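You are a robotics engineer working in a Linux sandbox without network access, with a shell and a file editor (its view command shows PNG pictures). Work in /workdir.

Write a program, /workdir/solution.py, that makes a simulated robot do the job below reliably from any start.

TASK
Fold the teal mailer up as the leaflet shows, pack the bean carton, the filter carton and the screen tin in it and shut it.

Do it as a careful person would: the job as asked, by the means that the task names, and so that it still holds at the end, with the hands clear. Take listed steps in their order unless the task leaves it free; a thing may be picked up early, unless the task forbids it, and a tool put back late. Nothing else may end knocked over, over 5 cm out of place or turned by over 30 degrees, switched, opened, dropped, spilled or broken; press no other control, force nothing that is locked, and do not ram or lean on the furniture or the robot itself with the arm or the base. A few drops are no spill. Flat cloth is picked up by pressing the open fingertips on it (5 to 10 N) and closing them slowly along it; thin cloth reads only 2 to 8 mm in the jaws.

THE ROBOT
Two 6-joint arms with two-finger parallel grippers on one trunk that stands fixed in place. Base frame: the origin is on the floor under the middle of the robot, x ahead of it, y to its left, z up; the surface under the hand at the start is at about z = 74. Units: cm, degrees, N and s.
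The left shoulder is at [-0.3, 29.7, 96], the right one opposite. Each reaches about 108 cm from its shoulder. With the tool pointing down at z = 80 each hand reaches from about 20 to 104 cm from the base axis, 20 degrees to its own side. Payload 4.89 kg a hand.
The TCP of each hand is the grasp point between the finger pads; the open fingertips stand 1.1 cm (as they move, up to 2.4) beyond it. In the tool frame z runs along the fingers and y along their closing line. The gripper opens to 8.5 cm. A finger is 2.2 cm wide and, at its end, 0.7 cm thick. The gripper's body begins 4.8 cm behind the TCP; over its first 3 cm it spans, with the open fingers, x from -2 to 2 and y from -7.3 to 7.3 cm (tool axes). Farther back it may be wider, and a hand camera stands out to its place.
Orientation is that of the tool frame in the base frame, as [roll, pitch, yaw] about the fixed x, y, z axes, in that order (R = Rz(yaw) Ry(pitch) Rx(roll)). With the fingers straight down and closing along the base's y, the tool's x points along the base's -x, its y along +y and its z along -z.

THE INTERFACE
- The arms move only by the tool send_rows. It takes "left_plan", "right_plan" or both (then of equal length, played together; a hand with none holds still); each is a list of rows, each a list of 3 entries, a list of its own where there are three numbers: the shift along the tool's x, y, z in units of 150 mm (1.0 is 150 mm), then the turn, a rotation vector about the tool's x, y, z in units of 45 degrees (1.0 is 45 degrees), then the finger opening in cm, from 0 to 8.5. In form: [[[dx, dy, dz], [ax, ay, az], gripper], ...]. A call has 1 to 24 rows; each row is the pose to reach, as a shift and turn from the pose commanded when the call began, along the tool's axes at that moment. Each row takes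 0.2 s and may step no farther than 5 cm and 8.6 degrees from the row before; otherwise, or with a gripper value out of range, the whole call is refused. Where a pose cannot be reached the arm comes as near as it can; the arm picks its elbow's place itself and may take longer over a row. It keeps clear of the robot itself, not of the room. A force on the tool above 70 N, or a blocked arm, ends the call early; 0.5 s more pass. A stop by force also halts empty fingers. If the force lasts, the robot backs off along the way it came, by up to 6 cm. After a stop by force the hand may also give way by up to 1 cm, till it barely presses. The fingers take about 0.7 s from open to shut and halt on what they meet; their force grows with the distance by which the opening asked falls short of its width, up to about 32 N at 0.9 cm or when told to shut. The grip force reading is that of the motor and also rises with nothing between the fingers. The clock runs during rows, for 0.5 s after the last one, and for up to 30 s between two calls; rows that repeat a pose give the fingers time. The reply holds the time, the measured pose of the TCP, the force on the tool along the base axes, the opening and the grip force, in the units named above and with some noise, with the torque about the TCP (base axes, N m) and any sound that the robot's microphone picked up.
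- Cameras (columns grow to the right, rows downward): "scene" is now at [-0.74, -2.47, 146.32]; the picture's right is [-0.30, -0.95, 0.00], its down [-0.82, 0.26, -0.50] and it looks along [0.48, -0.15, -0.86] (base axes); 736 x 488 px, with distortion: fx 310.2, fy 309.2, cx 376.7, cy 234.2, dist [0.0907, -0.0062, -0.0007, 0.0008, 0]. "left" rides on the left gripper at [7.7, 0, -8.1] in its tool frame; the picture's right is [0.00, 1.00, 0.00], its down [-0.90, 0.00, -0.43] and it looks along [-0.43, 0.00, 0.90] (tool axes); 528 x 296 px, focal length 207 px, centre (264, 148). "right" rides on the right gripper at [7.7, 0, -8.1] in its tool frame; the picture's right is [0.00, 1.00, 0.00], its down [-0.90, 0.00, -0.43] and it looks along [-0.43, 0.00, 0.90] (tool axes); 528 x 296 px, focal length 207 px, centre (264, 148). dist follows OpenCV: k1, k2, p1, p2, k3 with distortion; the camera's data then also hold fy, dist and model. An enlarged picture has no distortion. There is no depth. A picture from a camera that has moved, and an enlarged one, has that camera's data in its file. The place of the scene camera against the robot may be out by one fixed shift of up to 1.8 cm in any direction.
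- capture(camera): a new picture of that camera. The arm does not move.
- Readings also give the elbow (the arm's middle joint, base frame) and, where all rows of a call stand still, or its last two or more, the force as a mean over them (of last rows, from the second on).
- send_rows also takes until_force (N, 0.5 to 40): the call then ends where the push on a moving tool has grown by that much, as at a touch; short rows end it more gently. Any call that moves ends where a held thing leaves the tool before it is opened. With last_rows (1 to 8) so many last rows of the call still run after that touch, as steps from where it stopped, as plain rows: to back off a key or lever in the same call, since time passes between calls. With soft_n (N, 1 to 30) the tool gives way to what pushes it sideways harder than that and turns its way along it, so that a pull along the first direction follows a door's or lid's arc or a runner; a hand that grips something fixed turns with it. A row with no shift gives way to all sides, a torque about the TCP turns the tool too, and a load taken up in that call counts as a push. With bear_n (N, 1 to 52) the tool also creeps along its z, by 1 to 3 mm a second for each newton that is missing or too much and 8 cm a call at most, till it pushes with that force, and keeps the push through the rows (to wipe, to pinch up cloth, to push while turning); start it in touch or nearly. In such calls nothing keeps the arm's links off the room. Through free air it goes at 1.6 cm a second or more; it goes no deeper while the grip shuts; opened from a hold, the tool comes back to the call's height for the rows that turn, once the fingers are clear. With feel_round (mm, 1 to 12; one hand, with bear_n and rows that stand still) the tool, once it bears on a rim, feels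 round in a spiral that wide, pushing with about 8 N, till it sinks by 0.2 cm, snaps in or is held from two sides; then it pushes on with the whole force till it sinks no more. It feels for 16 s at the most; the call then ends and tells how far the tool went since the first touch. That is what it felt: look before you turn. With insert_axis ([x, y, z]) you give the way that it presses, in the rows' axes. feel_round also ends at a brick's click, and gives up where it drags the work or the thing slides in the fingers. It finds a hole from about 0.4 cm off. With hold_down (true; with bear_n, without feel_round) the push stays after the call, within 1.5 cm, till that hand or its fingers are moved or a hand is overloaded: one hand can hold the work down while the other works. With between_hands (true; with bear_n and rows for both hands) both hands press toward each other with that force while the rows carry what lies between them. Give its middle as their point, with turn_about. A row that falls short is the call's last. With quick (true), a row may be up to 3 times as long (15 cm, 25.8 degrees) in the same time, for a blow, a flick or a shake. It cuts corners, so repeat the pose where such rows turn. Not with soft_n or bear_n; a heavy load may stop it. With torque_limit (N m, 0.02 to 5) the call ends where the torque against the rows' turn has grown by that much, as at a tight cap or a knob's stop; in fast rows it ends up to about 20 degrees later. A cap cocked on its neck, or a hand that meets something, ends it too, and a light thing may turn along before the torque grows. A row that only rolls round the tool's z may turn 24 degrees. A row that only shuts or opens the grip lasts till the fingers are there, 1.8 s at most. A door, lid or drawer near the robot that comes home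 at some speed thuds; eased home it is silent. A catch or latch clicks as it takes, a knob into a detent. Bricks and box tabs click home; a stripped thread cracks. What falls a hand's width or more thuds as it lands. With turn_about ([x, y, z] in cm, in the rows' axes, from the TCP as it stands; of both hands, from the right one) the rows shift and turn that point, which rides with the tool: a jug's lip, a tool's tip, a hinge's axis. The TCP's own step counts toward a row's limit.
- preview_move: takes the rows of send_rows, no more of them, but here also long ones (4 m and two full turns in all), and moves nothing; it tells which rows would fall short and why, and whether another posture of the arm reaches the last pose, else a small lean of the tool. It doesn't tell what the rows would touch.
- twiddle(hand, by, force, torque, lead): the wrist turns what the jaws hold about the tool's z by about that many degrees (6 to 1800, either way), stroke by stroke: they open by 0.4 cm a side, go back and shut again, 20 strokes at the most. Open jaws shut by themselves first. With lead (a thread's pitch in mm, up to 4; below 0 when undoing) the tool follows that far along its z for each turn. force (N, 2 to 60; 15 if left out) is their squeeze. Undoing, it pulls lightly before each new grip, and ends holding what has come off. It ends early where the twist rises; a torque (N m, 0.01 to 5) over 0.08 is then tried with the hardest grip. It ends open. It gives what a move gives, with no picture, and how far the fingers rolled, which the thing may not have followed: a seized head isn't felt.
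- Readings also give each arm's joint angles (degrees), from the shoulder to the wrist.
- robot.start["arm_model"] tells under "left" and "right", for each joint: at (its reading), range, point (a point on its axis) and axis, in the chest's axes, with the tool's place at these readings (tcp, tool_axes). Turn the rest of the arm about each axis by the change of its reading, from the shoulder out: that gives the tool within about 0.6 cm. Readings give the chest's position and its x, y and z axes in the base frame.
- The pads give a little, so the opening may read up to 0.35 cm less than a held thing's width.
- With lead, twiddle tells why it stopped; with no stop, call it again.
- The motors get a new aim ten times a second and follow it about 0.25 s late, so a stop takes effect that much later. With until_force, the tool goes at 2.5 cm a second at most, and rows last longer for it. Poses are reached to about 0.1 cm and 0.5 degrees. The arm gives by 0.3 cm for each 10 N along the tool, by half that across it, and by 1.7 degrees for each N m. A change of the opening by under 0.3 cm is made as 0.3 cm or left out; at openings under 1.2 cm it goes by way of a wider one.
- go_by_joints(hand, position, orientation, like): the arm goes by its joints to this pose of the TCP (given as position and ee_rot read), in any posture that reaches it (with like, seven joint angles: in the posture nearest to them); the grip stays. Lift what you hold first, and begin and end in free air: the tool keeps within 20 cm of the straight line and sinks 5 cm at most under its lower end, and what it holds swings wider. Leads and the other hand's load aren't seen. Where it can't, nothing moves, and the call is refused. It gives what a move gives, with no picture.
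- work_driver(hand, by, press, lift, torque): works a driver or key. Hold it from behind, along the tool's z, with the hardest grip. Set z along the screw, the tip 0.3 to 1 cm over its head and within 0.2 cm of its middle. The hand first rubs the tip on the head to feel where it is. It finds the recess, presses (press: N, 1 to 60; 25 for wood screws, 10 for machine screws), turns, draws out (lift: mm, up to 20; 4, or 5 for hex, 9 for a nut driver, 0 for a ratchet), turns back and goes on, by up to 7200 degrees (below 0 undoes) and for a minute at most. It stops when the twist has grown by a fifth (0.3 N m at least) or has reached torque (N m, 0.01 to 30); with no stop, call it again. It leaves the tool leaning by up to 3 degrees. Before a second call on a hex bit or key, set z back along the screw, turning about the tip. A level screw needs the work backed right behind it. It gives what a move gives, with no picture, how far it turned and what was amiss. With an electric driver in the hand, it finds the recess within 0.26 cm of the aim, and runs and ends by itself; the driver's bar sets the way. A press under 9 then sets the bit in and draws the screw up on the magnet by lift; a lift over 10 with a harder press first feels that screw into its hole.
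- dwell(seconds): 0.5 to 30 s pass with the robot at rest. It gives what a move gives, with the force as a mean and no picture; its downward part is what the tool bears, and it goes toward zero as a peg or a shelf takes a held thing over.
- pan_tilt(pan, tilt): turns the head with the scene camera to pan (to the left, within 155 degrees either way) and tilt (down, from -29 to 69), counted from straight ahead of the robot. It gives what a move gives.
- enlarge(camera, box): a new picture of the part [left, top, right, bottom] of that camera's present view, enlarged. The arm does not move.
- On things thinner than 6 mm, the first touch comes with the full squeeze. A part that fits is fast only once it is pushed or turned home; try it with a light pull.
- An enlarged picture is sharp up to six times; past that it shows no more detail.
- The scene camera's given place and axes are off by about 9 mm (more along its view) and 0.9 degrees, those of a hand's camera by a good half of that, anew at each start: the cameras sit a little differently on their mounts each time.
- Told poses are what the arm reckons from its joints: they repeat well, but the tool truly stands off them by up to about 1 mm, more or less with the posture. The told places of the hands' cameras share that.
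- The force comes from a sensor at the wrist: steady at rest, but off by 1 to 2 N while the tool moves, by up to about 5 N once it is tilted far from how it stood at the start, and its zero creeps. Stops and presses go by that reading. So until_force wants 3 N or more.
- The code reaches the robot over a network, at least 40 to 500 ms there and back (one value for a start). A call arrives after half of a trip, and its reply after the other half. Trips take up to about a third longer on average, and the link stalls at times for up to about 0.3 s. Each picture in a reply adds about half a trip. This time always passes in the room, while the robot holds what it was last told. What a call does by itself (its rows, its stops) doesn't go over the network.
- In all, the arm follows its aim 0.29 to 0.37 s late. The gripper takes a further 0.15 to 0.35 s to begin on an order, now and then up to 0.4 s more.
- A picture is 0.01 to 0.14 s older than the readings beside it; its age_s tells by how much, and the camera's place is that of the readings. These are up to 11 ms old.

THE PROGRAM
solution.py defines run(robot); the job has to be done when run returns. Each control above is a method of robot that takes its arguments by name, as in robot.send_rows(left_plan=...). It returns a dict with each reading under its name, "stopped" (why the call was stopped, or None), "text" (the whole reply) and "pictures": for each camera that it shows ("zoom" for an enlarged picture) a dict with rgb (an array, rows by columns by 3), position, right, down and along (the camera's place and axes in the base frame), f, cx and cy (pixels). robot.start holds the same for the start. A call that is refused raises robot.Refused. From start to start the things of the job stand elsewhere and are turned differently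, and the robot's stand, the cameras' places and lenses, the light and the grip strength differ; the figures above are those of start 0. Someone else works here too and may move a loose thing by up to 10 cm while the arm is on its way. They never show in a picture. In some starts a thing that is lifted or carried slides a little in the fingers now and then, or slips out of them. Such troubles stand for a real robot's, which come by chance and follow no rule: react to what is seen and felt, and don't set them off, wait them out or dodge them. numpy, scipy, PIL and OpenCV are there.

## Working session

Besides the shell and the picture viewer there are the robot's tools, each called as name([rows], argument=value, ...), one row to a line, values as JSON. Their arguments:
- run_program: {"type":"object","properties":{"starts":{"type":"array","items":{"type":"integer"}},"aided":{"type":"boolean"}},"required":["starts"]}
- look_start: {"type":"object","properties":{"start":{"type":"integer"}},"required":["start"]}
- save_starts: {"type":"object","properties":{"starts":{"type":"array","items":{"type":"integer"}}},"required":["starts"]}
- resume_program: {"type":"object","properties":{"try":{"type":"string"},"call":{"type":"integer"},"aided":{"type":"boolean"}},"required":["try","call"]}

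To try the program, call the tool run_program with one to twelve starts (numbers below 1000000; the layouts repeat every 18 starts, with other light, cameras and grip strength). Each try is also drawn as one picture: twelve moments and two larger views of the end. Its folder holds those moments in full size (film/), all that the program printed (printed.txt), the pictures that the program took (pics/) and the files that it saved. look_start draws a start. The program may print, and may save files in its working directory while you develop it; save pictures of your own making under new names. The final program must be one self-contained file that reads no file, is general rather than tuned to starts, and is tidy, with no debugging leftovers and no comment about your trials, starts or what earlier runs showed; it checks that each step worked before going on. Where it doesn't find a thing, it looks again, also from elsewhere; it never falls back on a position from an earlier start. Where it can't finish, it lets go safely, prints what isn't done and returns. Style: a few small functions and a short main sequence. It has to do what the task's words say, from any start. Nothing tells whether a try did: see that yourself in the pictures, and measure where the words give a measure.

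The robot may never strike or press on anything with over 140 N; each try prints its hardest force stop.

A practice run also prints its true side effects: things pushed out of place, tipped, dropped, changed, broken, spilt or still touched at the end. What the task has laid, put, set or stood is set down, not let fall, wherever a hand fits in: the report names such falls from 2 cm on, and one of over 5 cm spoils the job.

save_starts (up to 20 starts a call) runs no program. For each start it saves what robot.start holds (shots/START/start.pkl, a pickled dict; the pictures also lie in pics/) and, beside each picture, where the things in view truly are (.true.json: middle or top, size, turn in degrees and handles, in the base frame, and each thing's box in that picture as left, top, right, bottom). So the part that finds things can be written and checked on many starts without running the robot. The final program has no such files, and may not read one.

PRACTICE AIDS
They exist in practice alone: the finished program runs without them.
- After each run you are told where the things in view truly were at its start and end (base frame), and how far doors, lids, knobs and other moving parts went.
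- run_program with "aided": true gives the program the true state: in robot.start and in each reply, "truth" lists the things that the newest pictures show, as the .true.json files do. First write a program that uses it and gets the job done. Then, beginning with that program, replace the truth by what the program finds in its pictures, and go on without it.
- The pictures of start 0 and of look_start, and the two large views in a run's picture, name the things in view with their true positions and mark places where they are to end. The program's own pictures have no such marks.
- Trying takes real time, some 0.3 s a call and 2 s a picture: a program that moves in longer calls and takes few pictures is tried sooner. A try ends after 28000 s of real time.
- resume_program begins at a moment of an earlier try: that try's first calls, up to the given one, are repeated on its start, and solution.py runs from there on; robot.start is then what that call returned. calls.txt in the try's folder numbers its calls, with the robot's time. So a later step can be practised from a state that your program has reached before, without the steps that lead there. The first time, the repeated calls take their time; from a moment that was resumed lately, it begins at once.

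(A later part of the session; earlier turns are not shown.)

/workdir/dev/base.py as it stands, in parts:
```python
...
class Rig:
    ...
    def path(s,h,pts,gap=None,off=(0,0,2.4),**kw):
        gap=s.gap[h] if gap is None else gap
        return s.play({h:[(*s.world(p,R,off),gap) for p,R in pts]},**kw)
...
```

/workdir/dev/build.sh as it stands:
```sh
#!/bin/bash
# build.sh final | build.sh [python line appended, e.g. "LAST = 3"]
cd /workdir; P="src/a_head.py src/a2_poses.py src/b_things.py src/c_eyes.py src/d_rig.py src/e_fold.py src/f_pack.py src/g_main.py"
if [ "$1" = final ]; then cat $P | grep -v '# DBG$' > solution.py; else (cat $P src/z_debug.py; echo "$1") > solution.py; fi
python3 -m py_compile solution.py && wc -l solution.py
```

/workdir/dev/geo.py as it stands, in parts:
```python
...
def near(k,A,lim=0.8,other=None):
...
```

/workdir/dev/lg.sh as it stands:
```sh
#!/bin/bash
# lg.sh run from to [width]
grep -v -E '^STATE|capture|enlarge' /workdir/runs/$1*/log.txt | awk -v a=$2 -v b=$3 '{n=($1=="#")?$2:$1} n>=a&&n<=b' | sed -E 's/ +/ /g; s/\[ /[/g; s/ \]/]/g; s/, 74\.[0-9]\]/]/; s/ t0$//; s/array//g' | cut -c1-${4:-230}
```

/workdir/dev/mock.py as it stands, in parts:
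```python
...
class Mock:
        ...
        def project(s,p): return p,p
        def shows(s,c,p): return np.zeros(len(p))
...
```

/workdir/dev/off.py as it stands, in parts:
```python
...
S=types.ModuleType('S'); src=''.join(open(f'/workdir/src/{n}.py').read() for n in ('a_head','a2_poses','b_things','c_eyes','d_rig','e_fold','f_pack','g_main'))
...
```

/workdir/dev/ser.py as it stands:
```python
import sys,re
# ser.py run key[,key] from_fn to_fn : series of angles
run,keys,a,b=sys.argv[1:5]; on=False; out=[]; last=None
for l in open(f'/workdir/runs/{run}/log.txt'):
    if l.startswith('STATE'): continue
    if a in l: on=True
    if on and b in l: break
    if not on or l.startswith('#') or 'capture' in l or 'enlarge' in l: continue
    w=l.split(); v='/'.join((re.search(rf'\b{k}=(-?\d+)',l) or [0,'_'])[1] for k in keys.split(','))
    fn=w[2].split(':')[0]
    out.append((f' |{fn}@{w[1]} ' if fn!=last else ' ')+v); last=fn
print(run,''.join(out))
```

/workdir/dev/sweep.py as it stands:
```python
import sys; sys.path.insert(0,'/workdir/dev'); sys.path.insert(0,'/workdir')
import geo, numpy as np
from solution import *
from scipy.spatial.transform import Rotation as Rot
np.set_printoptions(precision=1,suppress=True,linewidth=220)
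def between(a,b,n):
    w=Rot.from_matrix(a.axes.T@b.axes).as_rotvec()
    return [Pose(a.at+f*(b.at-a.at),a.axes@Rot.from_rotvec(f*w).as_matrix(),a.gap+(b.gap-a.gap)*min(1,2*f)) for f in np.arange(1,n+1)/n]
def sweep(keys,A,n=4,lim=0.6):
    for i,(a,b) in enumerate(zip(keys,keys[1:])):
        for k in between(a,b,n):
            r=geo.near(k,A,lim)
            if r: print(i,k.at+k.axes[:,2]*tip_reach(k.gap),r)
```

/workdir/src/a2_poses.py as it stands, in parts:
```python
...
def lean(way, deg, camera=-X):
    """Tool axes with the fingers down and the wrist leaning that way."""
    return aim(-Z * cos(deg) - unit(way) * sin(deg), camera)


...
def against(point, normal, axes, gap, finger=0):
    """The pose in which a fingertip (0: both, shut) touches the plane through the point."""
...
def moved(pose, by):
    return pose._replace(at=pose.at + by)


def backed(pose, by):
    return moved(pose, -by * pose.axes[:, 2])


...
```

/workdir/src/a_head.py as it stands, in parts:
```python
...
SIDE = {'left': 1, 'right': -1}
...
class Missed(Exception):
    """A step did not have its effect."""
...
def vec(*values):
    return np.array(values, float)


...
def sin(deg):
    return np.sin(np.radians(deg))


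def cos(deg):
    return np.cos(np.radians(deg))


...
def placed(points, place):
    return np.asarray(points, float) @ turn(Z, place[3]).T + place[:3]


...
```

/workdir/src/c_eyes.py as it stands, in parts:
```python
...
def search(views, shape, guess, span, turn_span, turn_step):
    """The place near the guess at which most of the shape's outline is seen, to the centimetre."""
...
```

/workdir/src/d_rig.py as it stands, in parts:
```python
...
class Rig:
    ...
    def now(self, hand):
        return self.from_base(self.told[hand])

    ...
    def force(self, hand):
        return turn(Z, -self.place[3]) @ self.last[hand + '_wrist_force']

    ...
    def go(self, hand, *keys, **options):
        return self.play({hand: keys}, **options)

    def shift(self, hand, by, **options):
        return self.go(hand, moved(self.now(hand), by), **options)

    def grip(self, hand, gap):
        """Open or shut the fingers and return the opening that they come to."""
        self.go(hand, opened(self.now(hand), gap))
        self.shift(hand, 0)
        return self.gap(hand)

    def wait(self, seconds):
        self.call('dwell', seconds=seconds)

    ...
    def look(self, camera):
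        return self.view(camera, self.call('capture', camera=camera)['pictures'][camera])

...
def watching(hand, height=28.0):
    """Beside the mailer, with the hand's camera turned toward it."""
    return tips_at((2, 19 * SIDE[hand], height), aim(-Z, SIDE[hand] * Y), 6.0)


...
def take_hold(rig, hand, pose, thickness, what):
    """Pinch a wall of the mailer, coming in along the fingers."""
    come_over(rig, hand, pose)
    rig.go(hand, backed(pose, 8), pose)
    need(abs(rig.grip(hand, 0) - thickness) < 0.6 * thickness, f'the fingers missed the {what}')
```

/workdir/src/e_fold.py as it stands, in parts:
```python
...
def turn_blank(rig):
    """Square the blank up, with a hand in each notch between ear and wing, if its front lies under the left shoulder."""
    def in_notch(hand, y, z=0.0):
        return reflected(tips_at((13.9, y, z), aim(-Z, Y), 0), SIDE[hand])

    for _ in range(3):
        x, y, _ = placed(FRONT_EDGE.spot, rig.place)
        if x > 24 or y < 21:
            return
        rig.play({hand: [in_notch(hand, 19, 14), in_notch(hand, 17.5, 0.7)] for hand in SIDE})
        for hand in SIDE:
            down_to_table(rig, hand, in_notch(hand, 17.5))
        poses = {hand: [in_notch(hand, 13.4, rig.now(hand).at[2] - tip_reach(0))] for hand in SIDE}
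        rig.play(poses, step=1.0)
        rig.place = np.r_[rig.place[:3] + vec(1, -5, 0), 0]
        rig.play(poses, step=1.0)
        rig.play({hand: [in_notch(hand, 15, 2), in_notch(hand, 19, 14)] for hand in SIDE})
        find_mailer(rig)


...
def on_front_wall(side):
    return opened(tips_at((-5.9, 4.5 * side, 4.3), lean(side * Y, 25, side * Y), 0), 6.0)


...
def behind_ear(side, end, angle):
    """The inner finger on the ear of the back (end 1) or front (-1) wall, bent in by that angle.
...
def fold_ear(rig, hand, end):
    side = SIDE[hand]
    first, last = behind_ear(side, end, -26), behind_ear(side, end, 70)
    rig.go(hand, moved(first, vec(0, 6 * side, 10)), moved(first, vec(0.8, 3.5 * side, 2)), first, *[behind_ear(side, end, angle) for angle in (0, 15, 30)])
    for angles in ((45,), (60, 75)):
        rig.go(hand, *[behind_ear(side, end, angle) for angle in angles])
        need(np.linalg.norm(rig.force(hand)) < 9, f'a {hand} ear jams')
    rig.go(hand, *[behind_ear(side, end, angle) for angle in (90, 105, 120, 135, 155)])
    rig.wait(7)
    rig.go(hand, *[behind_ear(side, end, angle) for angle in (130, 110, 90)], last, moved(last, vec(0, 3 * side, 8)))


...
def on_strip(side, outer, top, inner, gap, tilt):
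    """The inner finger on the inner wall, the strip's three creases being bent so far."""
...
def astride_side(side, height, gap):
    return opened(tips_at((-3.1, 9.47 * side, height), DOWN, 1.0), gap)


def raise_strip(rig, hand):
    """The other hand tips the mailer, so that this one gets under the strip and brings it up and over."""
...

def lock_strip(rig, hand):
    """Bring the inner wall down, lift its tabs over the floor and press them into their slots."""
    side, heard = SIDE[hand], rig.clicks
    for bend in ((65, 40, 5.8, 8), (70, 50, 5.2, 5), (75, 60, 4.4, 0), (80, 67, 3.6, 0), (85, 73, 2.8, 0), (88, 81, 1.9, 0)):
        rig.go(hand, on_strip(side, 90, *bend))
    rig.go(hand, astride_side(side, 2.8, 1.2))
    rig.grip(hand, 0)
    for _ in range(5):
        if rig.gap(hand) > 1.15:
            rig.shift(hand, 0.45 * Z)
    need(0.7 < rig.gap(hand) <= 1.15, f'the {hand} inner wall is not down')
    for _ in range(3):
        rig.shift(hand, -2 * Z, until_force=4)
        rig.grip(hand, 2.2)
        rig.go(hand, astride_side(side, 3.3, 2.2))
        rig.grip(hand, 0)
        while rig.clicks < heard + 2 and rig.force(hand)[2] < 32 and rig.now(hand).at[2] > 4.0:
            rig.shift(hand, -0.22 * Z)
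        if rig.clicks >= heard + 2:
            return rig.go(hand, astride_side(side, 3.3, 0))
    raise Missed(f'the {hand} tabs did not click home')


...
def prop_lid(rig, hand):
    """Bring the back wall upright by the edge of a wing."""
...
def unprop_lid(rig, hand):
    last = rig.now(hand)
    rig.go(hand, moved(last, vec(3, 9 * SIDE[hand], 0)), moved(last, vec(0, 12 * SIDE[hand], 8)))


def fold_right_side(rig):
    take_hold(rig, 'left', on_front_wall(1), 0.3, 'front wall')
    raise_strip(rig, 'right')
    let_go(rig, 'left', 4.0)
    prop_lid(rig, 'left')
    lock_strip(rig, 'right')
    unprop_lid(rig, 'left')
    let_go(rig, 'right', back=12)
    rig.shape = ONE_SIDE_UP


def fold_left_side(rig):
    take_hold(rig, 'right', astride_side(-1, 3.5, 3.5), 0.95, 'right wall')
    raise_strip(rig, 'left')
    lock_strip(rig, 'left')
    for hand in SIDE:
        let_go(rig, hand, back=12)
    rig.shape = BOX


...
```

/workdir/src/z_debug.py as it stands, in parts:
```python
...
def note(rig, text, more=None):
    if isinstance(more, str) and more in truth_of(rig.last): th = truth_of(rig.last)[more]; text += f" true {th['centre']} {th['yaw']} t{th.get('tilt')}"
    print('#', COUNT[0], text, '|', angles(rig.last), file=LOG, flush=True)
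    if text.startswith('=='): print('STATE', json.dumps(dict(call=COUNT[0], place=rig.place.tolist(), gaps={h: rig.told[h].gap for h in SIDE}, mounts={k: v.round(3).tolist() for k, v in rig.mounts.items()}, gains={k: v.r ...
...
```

```bash
cd /workdir; sed -n 7,23p dev/geo.py | cut -c1-220; cat > /tmp/t.py <<'E'
import sys; sys.path.insert(0,'/workdir/dev')
exec(open('/workdir/dev/sweep.py').read().replace("from solution import *","exec(open('/workdir/dev/off.py').read()); globals().update({k:v for k,v in S.__dict__.items() if not k.startswith('__')})"))
def ear(angle,hs,gs,side=1,end=1):
    normal, along = vec(end * cos(angle), side * sin(angle), 0), vec(-end * sin(angle), side * cos(angle), 0)
    tilt, radius, height, gap = (np.interp(angle, (30, 90, 105), values) for values in ((45, 10, 0), (4.4, 3.6, 3.6), hs, gs))
    return against(vec(5.9 * end, 9.5 * side, height) + radius * along + 0.15 * normal, normal, lean(side * Y, tilt), gap, -side)
for hs,gs in (((2.4,3.6,4.0),(0,0,4.5)),((2.6,2.6,2.6),(0,0,4.5)),((3,3,3),(0,0,4.5)),((2.6,2.6,2.6),(0,0,0))):
    print(hs,gs)
    for a in (30,45,60,75,90,105,120,135,155):
        A=dict(fw=90,bw=82,l=-30,lbe=min(a,135),lfe=-10,rbe=-10,rfe=-10)
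        print('  ',a,geo.near(ear(a,hs,gs),A,0.5))
E
python3 /tmp/t.py 2>&1 | cut -c1-170
```

```text
EAR=[(6.2,9.5),(12.9,9.5),(12.8,12.3),(11.3,14.8),(6.2,14.8)]
WING=[(13.5,8.7),(23.9,8.7),(21.6,14.8),(18.3,14.9),(16.6,14),(15.4,12.85),(14.4,11.6),(13.7,10)]
# name: parent, hinge point, outward, outline
P={'floor':(None,(0,0),X,sym([(-5.9,9.8),(5.9,9.8)])),'fw':('floor',(-5.9,0),-X,sym([(-5.9,9.5),(-13.1,9.5)])),'bw':('floor',(5.9,0),X,sym([(5.9,9.5),(13.2,9.5)])),
   'l':('bw',(13.2,0),X,sym([(13.2,8.7),(24.67,8.7)])),'tf':('l',(24.67,0),X,sym([(24.67,8),(30,8),(31.1,6.5)]))}
for n,s in (('l',1),('r',-1)):
    f=(lambda p:p) if s>0 else mirror
    P[n+'fe']=('fw',(0,9.5*s),s*Y,f([(-x,y) for x,y in EAR])); P[n+'be']=('bw',(0,9.5*s),s*Y,f(EAR)); P[n+'lw']=('l',(0,8.7*s),s*Y,f(WING))
    P[n+'ow']=('floor',(0,9.8*s),s*Y,f([(-6,9.8),(6,9.8),(6,17.14),(-6,17.14)]))
    P[n+'wt']=(n+'ow',(0,17.14*s),s*Y,f([(-5.55,17.14),(5.55,17.14),(5.55,17.8),(-5.55,17.8)]))
    P[n+'iw']=(n+'wt',(0,17.8*s),s*Y,f([(-5.55,17.8),(5.55,17.8),(5.25,24.7),(-5.25,24.7)]))
def frames(A):
    T={'floor':(np.eye(3),np.zeros(3))}
    for n,(p,h,u,_) in P.items():
        if p:
            R=turn(np.cross(u,Z),A.get(n,0)); H=vec(*h,0.15); Rp,tp=T[p]; T[n]=(Rp@R,Rp@(H-R@H)+tp)
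    return T
(2.4, 3.6, 4.0) (0, 0, 4.5)
   30 lbe/pad-:-0.1 lbe/fol-:-0.1 lbe/pad+:0.1
   45 lbe/pad-:-0.1 lbe/fol-:-0.1 lbe/pad+:0.4
   60 lbe/fol-:-0.1 lbe/pad-:0.1
   75 lbe/fol-:-0.1 lbe/pad-:0.3
   90 lbe/fol-:0.0
   105 lbe/fol-:0.2
   120 lbe/fol-:0.3
   135 lbe/fol-:0.4
   155 lbe/pad-:-0.1 lbe/fol-:-0.1
(2.6, 2.6, 2.6) (0, 0, 4.5)
   30 lbe/pad-:-0.1 lbe/fol-:-0.1 lbe/pad+:0.0
   45 lbe/fol-:-0.1 lbe/pad-:-0.1 lbe/pad+:0.4
   60 lbe/fol-:-0.1 lbe/pad-:0.1
   75 lbe/fol-:-0.1 lbe/pad-:0.3 lbe/cpl-:0.5
   90 lbe/heel-:-0.1 lbe/fol-:0.0 lbe/cpl-:0.3
   105 lbe/heel-:-0.1 lbe/spr-:0.1 lbe/fol-:0.1
   120 lbe/heel-:-0.1 lbe/spr-:0.1 lbe/fol-:0.2
   135 lbe/spr-:0.1 lbe/heel-:0.2 lbe/fol-:0.3
   155 lbe/pad-:-0.1 lbe/fol-:-0.1 lbe/spr-:-0.1
(3, 3, 3) (0, 0, 4.5)
   30 lbe/fol-:-0.1 lbe/pad-:-0.1 lbe/pad+:0.0
   45 lbe/fol-:-0.1 lbe/pad-:-0.1 lbe/pad+:0.3
   60 lbe/fol-:-0.1 lbe/pad-:0.1
   75 lbe/fol-:-0.1 lbe/pad-:0.3
   90 lbe/fol-:0.0 lbe/heel-:0.1
   105 lbe/heel-:-0.1 lbe/spr-:0.1 lbe/fol-:0.1
   120 lbe/heel-:0.1 lbe/spr-:0.1 lbe/fol-:0.2
   135 lbe/spr-:0.3 lbe/fol-:0.3 lbe/heel-:0.4
   155 lbe/fol-:-0.1 lbe/pad-:-0.1 lbe/spr-:-0.1
(2.6, 2.6, 2.6) (0, 0, 0)
   30 lbe/pad-:-0.1 lbe/fol-:-0.1 lbe/pad+:0.0
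   45 lbe/fol-:-0.1 lbe/pad-:-0.1 lbe/pad+:0.4
   60 lbe/fol-:-0.1 lbe/pad-:0.1
   75 lbe/fol-:-0.1 lbe/pad-:0.3 lbe/cpl-:0.5
   90 lbe/heel-:-0.1 lbe/fol-:0.0 lbe/cpl-:0.3
   105 lbe/heel-:-0.1 lbe/fol-:0.1 lbe/spr-:0.2
   120 lbe/heel-:-0.1 lbe/spr-:0.2 lbe/fol-:0.2
   135 lbe/spr-:0.2 lbe/heel-:0.2 lbe/fol-:0.3
   155 lbe/pad-:-0.1 lbe/fol-:-0.1 lbe/spr-:-0.1
```

```bash
cd /workdir; python3 - <<'E'
p='/workdir/src/e_fold.py'; s=open(p).read()
s=s.replace('''    rig.go(hand, *[behind_ear(side, end, angle) for angle in (90, 105, 120, 135, 155)])
    rig.wait(7)
    rig.go(hand, *[behind_ear(side, end, angle) for angle in (130, 110, 90)], last, moved(last, vec(0, 3 * side, 8)))
''','''    sink = -max(end, 0) * Z  # Drawing the back ear down brings its wall upright.
    rig.go(hand, *[moved(behind_ear(side, end, angle), share * sink) for angle, share in ((90, 0), (105, 0), (120, 0.4), (135, 0.8), (155, 1))])
    rig.wait(7)
    rig.go(hand, *[moved(behind_ear(side, end, angle), share * sink) for angle, share in ((130, 1), (110, 1), (90, 0.6))],
           last, moved(last, vec(0, 3 * side, 8)))
''')
open(p,'w').write(s)
E
grep 'STATE' runs/044_start12/log.txt | cut -c1-20;  ST=$(grep 'STATE {"call": 53,' runs/044_start12/log.txt | sed 's/^STATE //'); dev/build.sh "FIRST=3; LAST=6; STATE=$ST"; grep -c . runs/044_start12/calls.txt; sed -n '52,56p' runs/044_start12/calls.txt | cut -c1-100;  grep -n "== fold_ears" runs/044_start12/log.txt | cut -c1-50
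```

```text
STATE {"call": 30, "
STATE {"call": 53, "
STATE {"call": 76, "
STATE {"call": 99, "
1036 solution.py
150
52 127.5 s send_rows
53 129.3 s send_rows
54 132.7 s send_rows
55 133.0 s enlarge
56 133.6 s capture
29:# 53 == fold_ears left | bw=80 fw=86 l=-33 rbe=
57:# 76 == fold_ears right | fw=86 lbe=77 lfe=87 r
```

resume_program(try="044_start12", call=53, aided=true)

```text
start 12: the program ran to its end; ended at 328 s after 98 calls; force stops 0; side effects: none; picture: runs/045_start12/film.png
truly, at the start (base frame, cm): teal mailer middle [52.1, 4.2, 74.1], turned -87.0 degrees; bean carton middle [39.0, -19.2, 74.9], turned -98.0 degrees; teal mailer inside top [52.5, 4.2, 74.3], turned -87.0 degrees; filter carton middle [69.1, -28.7, 74.8], turned -165.0 degrees; screen tin middle [54.0, -29.8, 74.8], turned -68.0 degrees; brew glass middle [65.1, -38.5, 79.0], turned -90.0 degrees; teal mailer back wall middle [61.6, 4.7, 74.1], turned to -0.0 degrees (shut 90.0, open 0.0); coffee flask middle [55.1, -38.6, 77.9], turned -90.0 degrees; water tank middle [65.1, -47.7, 79.6], turned -90.0 degrees; teal mailer left back ear middle [60.8, 16.8, 74.1], turned to 0.0 degrees (shut 90.0, open 0.0); teal mailer lid middle [71.0, 5.3, 74.1], turned to -0.0 degrees (shut 90.0, open 0.0); teal mailer left lid wing middle [70.3, 16.7, 74.1], turned to 0.0 degrees (shut 90.0, open 0.0); glass rack middle [65.1, -43.1, 75.7], turned -90.0 degrees; teal mailer left outer wall middle [51.3, 17.6, 74.1], turned to -0.0 degrees (shut 90.0, open 0.0); teal mailer right back ear middle [62.2, -7.4, 74.1], turned to 0.0 degrees (shut 90.0, open 0.0); teal mailer right lid wing middle [71.7, -6.1, 74.1], turned to 0.0 degrees (shut 90.0, open 0.0)
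truly, at the end (base frame, cm): teal mailer middle [51.4, 4.2, 74.1], turned -85.0 degrees; bean carton middle [39.0, -19.2, 74.9], turned -98.0 degrees; teal mailer inside top [51.8, 4.2, 74.3], turned -85.0 degrees; filter carton middle [69.1, -28.7, 74.8], turned -165.0 degrees; screen tin middle [54.0, -29.8, 74.8], turned -68.0 degrees; teal mailer right wall top middle [52.2, -5.3, 81.5], turned to 81.1 degrees (shut 90.0, open 0.0); teal mailer right lid wing middle [60.9, -6.4, 86.5], turned to -0.0 degrees (shut 90.0, open 0.0); teal mailer right front ear middle [48.8, -5.6, 77.8], turned to 89.5 degrees (shut 90.0, open 0.0); teal mailer right inner wall middle [52.2, -4.9, 78.0], turned to 98.3 degrees (shut 90.0, open 0.0); teal mailer right outer wall middle [52.2, -5.6, 77.8], turned to 89.7 degrees (shut 90.0, open 0.0); teal mailer right back ear middle [55.4, -5.0, 77.6], turned to 89.5 degrees (shut 90.0, open 0.0); teal mailer lid middle [59.9, 5.0, 86.5], turned to -29.8 degrees (shut 90.0, open 0.0); teal mailer left lid wing middle [58.8, 16.3, 86.5], turned to 1.4 degrees (shut 90.0, open 0.0); teal mailer front wall middle [45.4, 3.7, 77.8], turned to 88.0 degrees (shut 90.0, open 0.0); teal mailer tuck flap middle [64.3, 5.3, 94.4], turned to -1.1 degrees (shut 90.0, open 0.0); teal mailer back wall middle [57.2, 4.7, 77.8], turned to 91.0 degrees (shut 90.0, open 0.0)
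truly, parts that move: teal mailer back wall turns from 90 (shut) to 0 (open) degrees: -0 at the start, -0 to 147.3 on the way, 91 at the end; teal mailer left back ear turns from 90 (shut) to 0 (open) degrees: 0 at the start, -27.9 to 139 on the way, 80.1 at the end; teal mailer lid turns from 90 (shut) to 0 (open) degrees: -0 at the start, -64 to 31.2 on the way, -29.8 at the end; teal mailer left lid wing turns from 90 (shut) to 0 (open) degrees: 0 at the start, 0 to 7.2 on the way, 1.4 at the end; teal mailer left outer wall turns from 90 (shut) to 0 (open) degrees: -0 at the start, -0 to 8.5 on the way, 0.4 at the end; teal mailer right back ear turns from 90 (shut) to 0 (open) degrees: 0 at the start, -27.9 to 135.5 on the way, 89.5 at the end; teal mailer right lid wing turns from 90 (shut) to 0 (open) degrees: 0 at the start, 0 to 0 on the way, -0 at the end; teal mailer right front ear turns from 90 (shut) to 0 (open) degrees: -10 at the start, -10 to 149.4 on the way, 89.5 at the end
```

```bash
cd /workdir; r=$(ls runs | tail -1); python3 dev/ser.py $r bw,lbe,rbe "== fold_ears" "== fold_right"; python3 dev/ser.py $r bw,rwt "== fold_right" END; grep -E 'MISSED' runs/$r/log.txt | cut -c1-150; grep fold_ear: runs/$r/log.txt | head -7 | cut -c1-80
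```

```text
045_start12  |come_over@t133 80/_/-13 |take_hold@t138 80/_/-13 78/_/-13 78/_/-13 |fold_ear@t147 84/26/-13 84/41/-13 81/70/_ 78/139/_ 73/137/_ 72/80/_ 72/80/-13 72/80/-13 72/80/-13 72/80/-13 72/80/-13 72/80/-13 |fold_ears@t185 72/80/-13 |let_go@t187 72/80/-13 _/80/-13 |come_over@t191 72/80/-13 |take_hold@t195 72/80/_ 72/80/_ 72/80/_ |fold_ear@t203 79/80/28 78/80/43 74/80/70 74/80/136 74/80/135 73/80/80 73/80/80 73/80/80 73/80/80 73/80/80 73/80/80 73/80/80 |fold_ears@t241 73/80/80 |let_go@t243 73/80/80 _/80/80
045_start12  |come_over@t246 73/_ |take_hold@t250 73/_ 73/_ 73/_ |raise_strip@t258 73/_ 73/8 72/7 72/63 |let_go@t266 72/64 72/64 |prop_lid@t273 72/64 92/66 |lock_strip@t277 91/74 91/75 91/89 91/98 91/99 91/98 91/94 91/94 91/94 91/92 91/84 91/78 91/75 91/69 91/69 91/71 91/71 91/74 91/69 91/69 91/69 91/69 91/69 91/69 91/69 91/70 91/80 91/80 91/80 91/80 91/81 91/81 91/81 |unprop_lid@t325 91/81 |let_go@t326 91/81 91/81
62 t147 fold_ear:642 l [ 4.79 14.38  2.12] F[ 2.6  0.5 -0.8] g0.0  | bw=84 fw=90
63 t148 fold_ear:644 l [ 3.73 13.85  2.51] F[ 1.9  0.4 -0.9] g0.0  | bw=84 fw=90
64 t150 fold_ear:644 l [ 2.47 12.19  3.22] F[ 1.4  1.5 -0.8] g0.0  | bw=81 fw=90
65 t153 fold_ear:647 l [2.76 9.68 3.01] F[-0.9  1.6  0.4] g4.56  | bw=78 fw=90 l
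66 t161 fold_ear:648 dwell   | bw=73 fw=90 lbe=137 lfe=-10 rfe=-10 @[51.9, 4.1, 
67 t164 fold_ear:649 l [ 2.6  15.42 11.05] F[ 0.3  0.1 -0.7] g0.0  | bw=72 fw=90
68 t167 fold_ear:642 l [-5.72 16.15  3.99] F[-2.  -0.3  0.4] g4.52  | bw=72 fw=9
```

```bash
cd /workdir; cat > dev/lock.py <<'E'
import sys,re
run,side=sys.argv[1:3]; out=[]
for l in open(f'/workdir/runs/{run}/log.txt'):
    m=re.match(rf'(\d+) t\d+ lock_strip:(\d+) {side} \[(.*?)\] F\[(.*?)\] g([\d.]+)',l)
    if m and float(m[5])<2.3:
        p=[float(v) for v in m[3].split()]; F=[float(v) for v in m[4].split()]; g=lambda k:(re.search(rf'\b{k}=(-?\d+)',l) or [0,'_'])[1]
        s=f"z{p[2]:.2f} F{F[2]:.0f} g{float(m[5]):.1f} {g(side+'wt')}/{g(side+'iw')}"+' CLICK'*l.count('click')
        if not out or out[-1].split()[2:]!=s.split()[2:] or F[2]>3: out.append(s)
print(run,side,'; '.join(out))
E
python3 dev/lock.py 045_start12 r; python3 dev/lock.py 044_start12 r; for s in 14 3 11; do python3 dev/lock.py 043_start$s r; python3 dev/lock.py 043_start$s l; done
```

```text
045_start12 r z3.39 F6 g2.2 98/64; z3.40 F14 g2.1 94/69; z3.40 F14 g2.1 94/70; z3.40 F14 g2.1 94/70; z3.41 F1 g2.0 92/72; z3.76 F0 g1.8 84/84; z4.08 F-2 g1.6 78/92; z4.39 F-4 g1.5 75/97; z5.03 F-1 g0.9 69/111; z3.72 F0 g2.2 71/91; z3.41 F2 g2.2 74/89; z3.38 F3 g1.0 69/111; z3.38 F8 g1.0 69/111; z3.38 F12 g1.0 69/111; z3.38 F17 g1.0 69/111; z3.38 F22 g0.9 69/111; z3.37 F27 g0.9 69/111; z3.37 F33 g0.9 70/110; z3.15 F-1 g1.0 80/100 CLICK CLICK; z3.22 F-0 g2.2 80/99; z3.40 F-1 g1.0 81/99
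044_start12 r z3.49 F7 g2.1 97/66; z3.44 F16 g2.1 94/69; z3.45 F16 g2.1 94/70; z3.45 F16 g2.1 93/71; z3.46 F6 g2.0 91/73; z3.69 F0 g2.0 89/77; z4.11 F-1 g1.7 80/90; z4.47 F-3 g1.4 74/98; z4.98 F-2 g0.9 69/111; z3.85 F0 g2.2 70/92; z3.39 F2 g2.2 75/89; z3.38 F2 g1.0 69/111; z3.37 F8 g1.0 69/111; z3.37 F13 g1.0 69/111; z3.37 F18 g1.0 69/111; z3.37 F23 g1.0 69/111; z3.37 F28 g1.0 69/111; z3.36 F32 g1.0 70/110; z3.12 F-0 g1.0 81/100 CLICK CLICK; z3.19 F0 g2.2 81/99; z3.36 F0 g1.0 81/99
043_start14 r z3.31 F5 g2.2 98/65; z3.35 F14 g2.1 94/70; z3.35 F14 g2.1 93/71; z3.35 F14 g2.1 93/71; z3.31 F4 g2.1 92/73; z3.61 F-1 g0.9 70/110; z3.57 F-0 g0.9 71/109; z3.60 F-0 g2.2 78/101; z3.60 F-0 g2.2 79/100; z3.26 F0 g1.0 80/101; z3.26 F5 g1.0 80/101; z3.26 F9 g1.0 80/101; z3.25 F16 g1.0 80/101; z3.25 F20 g1.0 80/101; z3.25 F24 g1.0 80/100 CLICK CLICK; z3.25 F1 g1.0 80/100
043_start14 l z3.33 F3 g2.2 98/65; z3.36 F15 g2.0 91/73; z3.36 F14 g2.0 91/74; z3.36 F14 g2.0 90/75; z3.34 F5 g2.0 89/76; z3.67 F-2 g0.9 72/108; z3.57 F-1 g1.0 77/104; z3.60 F-0 g2.2 80/100; z3.60 F-0 g2.2 80/99; z3.39 F-0 g2.2 80/99 CLICK CLICK; z3.36 F-0 g1.0 81/99
043_start3 r z3.43 F6 g2.1 97/66; z3.45 F16 g2.0 91/74; z3.45 F16 g2.0 90/75; z3.44 F13 g2.0 90/76; z3.45 F6 g1.9 88/78; z3.67 F-0 g0.9 71/109; z3.66 F0 g2.2 78/101; z3.33 F0 g2.2 79/101; z3.31 F0 g1.0 80/101; z3.31 F9 g1.0 79/101; z3.31 F11 g1.0 80/101; z3.30 F22 g1.0 80/101; z3.30 F26 g1.0 80/100; z3.30 F27 g1.0 80/100 CLICK CLICK; z3.31 F2 g1.0 80/100
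043_start3 l z3.46 F5 g2.2 98/64; z3.50 F16 g2.0 92/73; z3.50 F16 g2.0 90/74; z3.48 F16 g2.0 89/77; z3.53 F9 g0.9 71/109; z3.54 F0 g2.2 79/100; z3.35 F0 g2.2 80/100; z3.33 F0 g1.0 81/100 CLICK CLICK; z3.33 F0 g1.0 81/100
043_start11 r z3.32 F4 g2.2 97/65; z3.36 F10 g2.0 90/75; z3.36 F10 g2.0 90/75; z3.36 F12 g2.0 89/76; z3.44 F3 g0.9 70/110; z3.46 F-1 g2.2 79/101; z3.47 F-1 g2.2 79/100; z3.24 F-1 g1.0 80/100; z3.24 F4 g1.0 80/100; z3.24 F9 g1.0 80/101; z3.24 F10 g1.0 80/100; z3.24 F16 g1.0 80/100; z3.24 F19 g1.0 80/100 CLICK CLICK; z3.25 F-1 g1.0 80/100
043_start11 l z3.30 F2 g2.2 98/64; z3.32 F14 g2.0 90/75; z3.32 F15 g1.9 87/79; z3.33 F12 g1.8 83/85; z3.41 F6 g0.9 70/110; z3.43 F-0 g2.2 78/101; z3.43 F-0 g2.2 79/100; z3.29 F0 g1.0 80/100 CLICK CLICK; z3.29 F-0 g1.0 80/100
```

```bash
cd /workdir; for s in 14 3 0 9; do python3 dev/ser.py 041_start$s bw,l,rwt "== fold_right" "MISSED" | cut -c1-420; done
```

```text
041_start14  |come_over@t221 69/-30/_ |take_hold@t224 69/-30/_ 69/-30/_ 69/-30/_ |raise_strip@t232 69/_/_ 69/_/9 68/_/7 68/_/62 |let_go@t239 68/_/62 68/_/62 |fold_right_side@t245 68/-30/62 68/-5/60 |lock_strip@t249 68/-5/53 68/-5/46 68/-3/37 68/4/32 68/4/30 68/4/28 68/5/28 68/7/28 68/7/28 68/7/28 68/8/28 68/8/28 68/8/27 68/8/26 68/9/26
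041_start3  |come_over@t246 68/-30/_ |take_hold@t250 68/-30/_ 68/-30/_ 68/-30/_ |raise_strip@t258 68/_/_ 68/_/8 68/_/7 68/_/63 |let_go@t266 68/_/63 68/_/62 |fold_right_side@t273 68/-30/62 68/-4/61 |lock_strip@t277 68/-4/54 68/-4/46 68/-3/38 68/4/32 68/4/28 68/4/27 68/6/27 68/6/27 68/6/28 68/7/28 68/7/28 68/7/28 68/7/27 68/8/26
041_start0  |come_over@t238 68/-28/_ |take_hold@t242 68/-28/_ 68/-28/_ 68/-28/_ |raise_strip@t250 68/_/_ 68/_/9 68/_/7 68/_/63 |let_go@t258 68/_/63 67/_/63 |fold_right_side@t265 67/-27/63 _/6/62 |lock_strip@t268 68/6/55 68/6/47 68/6/41 68/7/34 68/7/29 68/8/28 68/9/28 68/10/28 68/11/28 68/11/28 68/11/27 68/11/26 68/11/26 68/12/26
041_start9  |come_over@t302 70/-29/_ |take_hold@t307 70/-29/_ 70/-29/_ 70/-29/_ |raise_strip@t314 70/_/_ 70/_/9 69/_/7 69/_/62 |let_go@t324 69/_/62 69/_/61 |fold_right_side@t331 69/-29/61 88/-22/63 |lock_strip@t335 88/-22/77 88/-23/91 88/-24/98 88/-24/98 88/-24/98 88/-24/98 88/-23/93 88/-23/93 88/-23/92 88/-24/91 89/-24/86 90/-24/73 91/-26/70 91/-25/70 91/-26/69 91/-26/69 91/-26/69 91/-26/70 91/-26/70 91/-26/70 91/-2
```

```bash
cd /workdir; dev/lg.sh 043_start12 170 181 215 | sed -E 's/ (lfe|lbe|rfe|llw|rlw|tf)=[-0-9]+//g' | cut -c1-170; python3 - <<'E'
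p='/workdir/src/e_fold.py'; s=open(p).read()
s=s.replace('''def lock_strip(rig, hand):''','''def catch_strip(rig, hand):
    """Take astride a strip that has sprung half open, and bring its outer wall upright."""
    def outside(angle):
        normal = vec(0, side * sin(angle), -cos(angle))
        point = vec(-3.1, side * (9.8 + 6.3 * cos(angle)), 0.15 + 6.3 * sin(angle)) + 0.15 * normal
        return against(point, normal, lean(side * Y, 76 - 0.55 * angle), 6.5, side)

    side = SIDE[hand]
    rig.go(hand, moved(outside(33), vec(0, 8 * side, 12)), backed(outside(33), 7), *map(outside, (33, 45, 60, 75, 90)))
    rig.go(hand, on_strip(side, 90, 55, 35, 5.8, 10), on_strip(side, 90, 65, 45, 5.8, 8))


def bring_strip_up(rig, hand):
    rig.go(hand, watching(hand))
    view, end = rig.look(hand), placed([(x, 23 * SIDE[hand], 0.3) for x in range(-4, 5)], rig.place)
    note(rig, f'strip end {view.shows("teal", view.project(end)[0])}')  # DBG
    (raise_strip if view.shows('teal', view.project(end)[0]).sum() > 0 else catch_strip)(rig, hand)


def lock_strip(rig, hand):''')
s=s.replace('''    for _ in range(5):
        if rig.gap(hand) > 1.15:
            rig.shift(hand, 0.45 * Z)
''','''    for lift in (0.45, 0.45, 0.45, 0.3, 0.3, 0, 0, 0):
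        if rig.gap(hand) > 1.15:
            rig.shift(hand, lift * Z)
''')
s=s.replace('''    for _ in range(3):
        rig.shift(hand, -2 * Z, until_force=4)
        rig.grip(hand, 2.2)''','''    for force in (35, 40, 40):
        rig.shift(hand, -3 * Z, until_force=4)
        rig.grip(hand, 2.2)''')
s=s.replace("rig.force(hand)[2] < 32 and rig.now(hand).at[2] > 4.0","rig.force(hand)[2] < force and rig.now(hand).at[2] > 3.6")
s=s.replace('''    take_hold(rig, 'left', on_front_wall(1), 0.3, 'front wall')
    raise_strip(rig, 'right')''','''    take_hold(rig, 'left', on_front_wall(1), 0.3, 'front wall')
    prop_lid(rig, 'right')  # A sagging back wall would catch its ear on the top of the side wall.
    unprop_lid(rig, 'right')
    bring_strip_up(rig, 'right')''')
s=s.replace("    raise_strip(rig, 'left')","    bring_strip_up(rig, 'left')")
s=s.replace('''    sink = -max(end, 0) * Z  # Drawing the back ear down brings its wall upright.
    rig.go(hand, *[moved(behind_ear(side, end, angle), share * sink) for angle, share in ((90, 0), (105, 0), (120, 0.4), (135, 0.8), (155, 1))])
    rig.wait(7)
    rig.go(hand, *[moved(behind_ear(side, end, angle), share * sink) for angle, share in ((130, 1), (110, 1), (90, 0.6))],
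           last, moved(last, vec(0, 3 * side, 8)))
''','''    rig.go(hand, *[behind_ear(side, end, angle) for angle in (90, 105, 120, 135, 155)])
    rig.wait(7)
    rig.go(hand, *[behind_ear(side, end, angle) for angle in (130, 110, 90)], last, moved(last, vec(0, 3 * side, 8)))
''')
open(p,'w').write(s)
E
ST=$(grep 'STATE {"call": 173,' runs/043_start12/log.txt | sed 's/^STATE //'); dev/build.sh "FIRST=5; LAST=7; STATE=$ST"
```

```text
170 t362 let_go:412 l [13.68 14.56 21.87] F[1.4 0.1 -0.1] g5.2 | bw=82 fw=86 l=-13 rbe=90 riw=116 row=90 rwt=64 @[51.5, 4.1] 5
171 t364 let_go:411 r [-3.13 -9.47 3.12] F[0.3 0.8 0.5] g2.92 | bw=82 fw=86 l=-14 rbe=89 riw=100 row=89 rwt=60 @[51.4, 3.6] 6
172 t366 let_go:412 r [-3.17 -9.48 10.76] F[0.6 -0.1 -0.9] g2.92 | bw=81 fw=81 l=-15 rbe=89 riw=98 row=89 rwt=55 @[48.3, 2.5, 79.0] 8 t36
173 t369 stand_clear:407 l [2.21 18.99 28.01] F[0.1 -0.6 0.2] g6.0 r [2.11 -18.98 28.03] F[-0. -0.1 -0.1] g6.0 | fw=81 rbe=78 riw=69 row=52 rwt=40 @[44.2, 2.3, 79.6] -8 t
# 173 == fold_right_side () | fw=81 rbe=78 riw=69 row=52 rwt=40 @[44.2, 2.3, 79.6] -8 t68
174 t371 come_over:450 l [-5.82 10.66 17.45] F[0.7 0.5 0.4] g6.0 r [2.08 -18.97 28.03] F[-0.2 -0.1 -0.1] g6.0 | bw=79 fw=81 riw=69 rwt=40 @[44.2, 2.3, 79.6] -8 t68
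# 177 mailer [66.63 15.7 74. -4.33] seen 60 each [(([0.05, 0.02, -0.]), 20), (([-0.16, -0.2 , 0.1]), 20), (([0.14, 0.08, -0.15]), 20)] | bw=79 fw=81 riw=69 rwt=40 @[44.2,
178 t376 take_hold:457 l [-5.9 4.73 4.78] F[0.7 0.5 0.1] g6.0 | bw=79 l=-15 riw=69 rwt=40 @[44.2, 2.3, 79.6] -8 t68
179 t378 take_hold:458 l [-5.9 4.51 4.32] F[0.8 0.4 0.2] g0.0 | bw=79 l=-15 riw=69 rwt=40 @[44.2, 2.3, 79.6] -8 t68
180 t380 take_hold:458 l [-5.9 4.51 4.32] F[0.7 0.4 0.1] g0.0 | bw=79 l=-15 riw=69 rwt=40 @[44.2, 2.3, 79.6] -8 t68
# 180 MISSED the fingers missed the front wall | bw=79 l=-15 riw=69 rwt=40 @[44.2, 2.3, 79.6] -8 t68
181 t382 let_go:411 l [-5.9 4.51 4.31] F[0.7 0.4 0.1] g2.0 | bw=79 l=-15 riw=69 rwt=40 @[44.2, 2.3, 79.6] -8 t68
1055 solution.py
```

resume_program(try="043_start12", call=173, aided=true)

```text
start 12: the program ran to its end; ended at 416 s after 31 calls; force stops 0; side effects: none; picture: runs/046_start12/film.png
truly, at the start (base frame, cm): teal mailer middle [52.1, 4.2, 74.1], turned -87.0 degrees; bean carton middle [39.0, -19.2, 74.9], turned -98.0 degrees; teal mailer inside top [52.5, 4.2, 74.3], turned -87.0 degrees; filter carton middle [69.1, -28.7, 74.8], turned -165.0 degrees; screen tin middle [54.0, -29.8, 74.8], turned -68.0 degrees; brew glass middle [65.1, -38.5, 79.0], turned -90.0 degrees; teal mailer back wall middle [61.6, 4.7, 74.1], turned to -0.0 degrees (shut 90.0, open 0.0); coffee flask middle [55.1, -38.6, 77.9], turned -90.0 degrees; water tank middle [65.1, -47.7, 79.6], turned -90.0 degrees; teal mailer left back ear middle [60.8, 16.8, 74.1], turned to 0.0 degrees (shut 90.0, open 0.0); teal mailer lid middle [71.0, 5.3, 74.1], turned to -0.0 degrees (shut 90.0, open 0.0); teal mailer left lid wing middle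 [70.3, 16.7, 74.1], turned to 0.0 degrees (shut 90.0, open 0.0); glass rack middle [65.1, -43.1, 75.7], turned -90.0 degrees; teal mailer left outer wall middle [51.3, 17.6, 74.1], turned to -0.0 degrees (shut 90.0, open 0.0); teal mailer right back ear middle [62.2, -7.4, 74.1], turned to 0.0 degrees (shut 90.0, open 0.0); teal mailer right lid wing middle [71.7, -6.1, 74.1], turned to 0.0 degrees (shut 90.0, open 0.0)
truly, at the end (base frame, cm): teal mailer middle [44.2, 2.3, 79.6], turned -98.0 degrees; bean carton middle [39.0, -19.2, 74.9], turned -98.0 degrees; teal mailer inside top [44.4, 2.3, 79.3], turned -98.0 degrees; filter carton middle [69.1, -28.7, 74.8], turned -165.0 degrees; screen tin middle [54.0, -29.8, 74.8], turned -68.0 degrees; teal mailer right inner wall middle [49.6, -9.5, 82.4], turned to 68.8 degrees (shut 90.0, open 0.0); teal mailer front wall middle [45.0, 2.2, 87.0], turned to 80.6 degrees (shut 90.0, open 0.0); teal mailer tuck flap middle [68.0, -1.0, 74.4], turned to 0.2 degrees (shut 90.0, open 0.0); teal mailer right front ear middle [45.0, -7.5, 84.6], turned to 86.8 degrees (shut 90.0, open 0.0); teal mailer lid middle [59.1, 0.2, 75.1], turned to -15.2 degrees (shut 90.0, open 0.0); teal mailer right wall top middle [47.8, -12.7, 81.9], turned to 40.0 degrees (shut 90.0, open 0.0); teal mailer left front ear middle [47.7, 11.5, 84.7], turned to 87.2 degrees (shut 90.0, open 0.0); teal mailer right lid wing middle [57.5, -11.1, 75.1], turned to 1.0 degrees (shut 90.0, open 0.0); teal mailer right outer wall middle [45.1, -10.0, 80.7], turned to 51.9 degrees (shut 90.0, open 0.0); teal mailer left lid wing middle [60.7, 11.5, 75.2], turned to 1.2 degrees (shut 90.0, open 0.0); teal mailer right back ear middle [47.9, -8.3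, 77.3], turned to 78.4 degrees (shut 90.0, open 0.0)
truly, parts that move: teal mailer back wall turns from 90 (shut) to 0 (open) degrees: -0 at the start, -0 to 141.4 on the way, 78.9 at the end; teal mailer left back ear turns from 90 (shut) to 0 (open) degrees: 0 at the start, -13.2 to 133.7 on the way, 76.1 at the end; teal mailer lid turns from 90 (shut) to 0 (open) degrees: -0 at the start, -54.7 to 25.2 on the way, -15.2 at the end; teal mailer left lid wing turns from 90 (shut) to 0 (open) degrees: 0 at the start, 0 to 7.6 on the way, 1.2 at the end; teal mailer left outer wall turns from 90 (shut) to 0 (open) degrees: -0 at the start, -0 to 8.3 on the way, 0.8 at the end; teal mailer right back ear turns from 90 (shut) to 0 (open) degrees: 0 at the start, -13.2 to 134.3 on the way, 78.4 at the end; teal mailer right lid wing turns from 90 (shut) to 0 (open) degrees: 0 at the start, 0 to 1.3 on the way, 1 at the end; teal mailer right front ear turns from 90 (shut) to 0 (open) degrees: -10 at the start, -10 to 146.8 on the way, 86.8 at the end
the fingers missed the front wall: trying again
the fingers missed the front wall: trying again
The mailer is not packed and shut: the fingers missed the front wall
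```

```bash
cd /workdir; r=$(ls runs | tail -1); python3 dev/ser.py $r bw,row,rwt,riw "== fold_right" "== fold_left" | cut -c1-900; grep -E 'MISSED|strip end|mailer \[' runs/$r/log.txt | cut -c1-100; python3 dev/lock.py $r r;  python3 dev/lock.py $r l
```

```text
046_start12  |come_over@t372 79/_/40/69 |take_hold@t378 79/_/40/69 79/_/40/69 79/_/40/69 |let_go@t382 79/_/40/69 _/52/40/69 |stand_clear@t386 _/52/40/69 |come_over@t388 _/_/_/69 |take_hold@t392 79/_/_/69 79/_/_/69 79/_/_/69 |let_go@t397 79/_/_/69 _/_/_/69 |stand_clear@t401 _/52/40/69 |come_over@t402 _/_/_/69 |take_hold@t407 79/_/_/69 79/_/_/69 79/_/_/69 |let_go@t412 79/_/_/69 _/_/_/69 |stand_clear@t416 _/52/40/69
# 178 mailer [66.57 15.72 74.   -4.06] seen 57 each [(array([ 0.11,  0.01, -0.21]), 20), (array([-0.
# 181 MISSED the fingers missed the front wall | bw=79 lbe=76 lfe=87 l=-15 rfe=87 riw=69 rwt=40 @[44
# 188 mailer [66.78 15.75 74.   -4.39] seen 55 each [(array([ 0.01,  0.03, -0.25]), 20), (array([-0.
# 191 MISSED the fingers missed the front wall | bw=79 fw=81 lbe=76 lfe=87 l=-15 riw=69 @[44.2, 2.3,
# 198 mailer [66.7  15.72 74.   -4.18] seen 58 each [(array([ 0.08,  0.02, -0.39]), 21), (array([ 0.
# 201 MISSED the fingers missed the front wall | bw=79 fw=81 lbe=76 lfe=87 l=-15 riw=69 @[44.2, 2.3,
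046_start12 r 
046_start12 l 
```

```bash
cd /workdir; grep -h '# [0-9]* mailer' runs/04[1-5]_*/log.txt | sed -E 's/.*seen ([0-9]+).*/\1/' | sort -n | head -30 | tr '\n' ' '; sed -n '/^def lock_strip/,/^def on_lid/p' src/e_fold.py
```

```text
50 56 60 73 77 79 92 92 119 122 122 122 130 130 130 131 132 136 138 140 142 143 143 143 144 145 145 146 147 147 def lock_strip(rig, hand):
    """Bring the inner wall down, lift its tabs over the floor and press them into their slots."""
    side, heard = SIDE[hand], rig.clicks
    for bend in ((65, 40, 5.8, 8), (70, 50, 5.2, 5), (75, 60, 4.4, 0), (80, 67, 3.6, 0), (85, 73, 2.8, 0), (88, 81, 1.9, 0)):
        rig.go(hand, on_strip(side, 90, *bend))
    rig.go(hand, astride_side(side, 2.8, 1.2))
    rig.grip(hand, 0)
    for lift in (0.45, 0.45, 0.45, 0.3, 0.3, 0, 0, 0):
        if rig.gap(hand) > 1.15:
            rig.shift(hand, lift * Z)
    need(0.7 < rig.gap(hand) <= 1.15, f'the {hand} inner wall is not down')
    for force in (35, 40, 40):
        rig.shift(hand, -3 * Z, until_force=4)
        rig.grip(hand, 2.2)
        rig.go(hand, astride_side(side, 3.3, 2.2))
        rig.grip(hand, 0)
        while rig.clicks < heard + 2 and rig.force(hand)[2] < force and rig.now(hand).at[2] > 3.6:
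            rig.shift(hand, -0.22 * Z)
        if rig.clicks >= heard + 2:
            return rig.go(hand, astride_side(side, 3.3, 0))
    raise Missed(f'the {hand} tabs did not click home')


def on_lid(pose, wall, lid):
```

```bash
cd /workdir; grep -H '# [0-9]* mailer' runs/04[1-5]_*/log.txt | sed -E 's/runs\/([^\/]*).*# ([0-9]+) mailer.*seen ([0-9]+) each.*/\3 \1 \2/' | sort -n | head -9 | tr '\n' ';'; python3 - <<'E'
p='/workdir/src/e_fold.py'; s=open(p).read()
old=s[s.index("def lock_strip"):s.index("def on_lid")]
new='''def close_strip(rig, hand):
    """Bring the inner wall down and lift its tabs over the floor. Tells whether it lies against the outer one."""
    side = SIDE[hand]
    for bend in ((65, 40, 5.8, 8), (70, 50, 5.2, 5), (75, 60, 4.4, 0), (80, 67, 3.6, 0), (85, 73, 2.8, 0), (88, 81, 1.9, 0)):
        rig.go(hand, on_strip(side, 90, *bend))
    rig.go(hand, astride_side(side, 2.8, 1.2))
    rig.grip(hand, 0)
    for lift in (0.45, 0.45, 0.45, 0.3, 0.3, 0, 0, 0):
        if rig.gap(hand) > 1.15:
            rig.shift(hand, lift * Z)
    return 0.7 < rig.gap(hand) <= 1.15


def press_tabs(rig, hand, clicks):
    """Let the tabs find their slots and press on the wall till so many clicks have been heard."""
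    for force in (35, 40, 40):
        rig.shift(hand, -3 * Z, until_force=4)
        rig.grip(hand, 2.2)
        rig.go(hand, astride_side(SIDE[hand], 3.3, 2.2))
        rig.grip(hand, 0)
        while rig.clicks < clicks and rig.force(hand)[2] < force and rig.now(hand).at[2] > 3.6:
            rig.shift(hand, -0.22 * Z)
        if rig.clicks >= clicks:
            rig.go(hand, astride_side(SIDE[hand], 3.3, 0))
            return True
    return False


def lock_strip(rig, hand):
    side, clicks = SIDE[hand], rig.clicks + 2
    if not (close_strip(rig, hand) and press_tabs(rig, hand, clicks)):
        # The strip has to spring open beside the fingers, or they would lift the mailer by it.
        rig.go(hand, astride_side(side, 3.6, 3.0), *[on_strip(side, 90, *bend) for bend in ((70, 60, 5, 0), (55, 45, 7, 5), (45, 30, 8.5, 10))])
        rig.go(hand, moved(rig.now(hand), vec(0, 3 * side, 6)))
        raise Missed(f'the {hand} tabs did not click home')


'''
s=s.replace(old,new); open(p,'w').write(s)
E
cat >> src/z_debug.py <<'E'
def fail_once(name):
    real = globals()[name]
    def once(*a):
        globals()[name] = real; return False
    globals()[name] = once
E
python3 - <<'E'
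import json
st=[json.loads(l[6:]) for l in open('/workdir/runs/043_start12/log.txt') if l.startswith('STATE {"call": 173')][0]
st['call']=168; st['gaps']={'left':3.2,'right':0}
open('/tmp/st.txt','w').write(json.dumps(st))
E
dev/build.sh "FIRST=5; LAST=7; STATE=$(cat /tmp/st.txt)
fail_once('close_strip'); _frs = fold_right_side
def fold_right_side(rig):
    globals()['fold_right_side'] = _frs
    if not KNOWN.get('x'):
        KNOWN['x'] = 1; lock_strip(rig, 'right')
    _frs(rig)"
```

```text
50 041_start14 238;56 043_start12 187;60 043_start12 177;73 041_start0 137;77 041_start0 197;79 041_start14 137;92 041_start3 138;92 041_start3 173;119 041_start9 259;1080 solution.py
```

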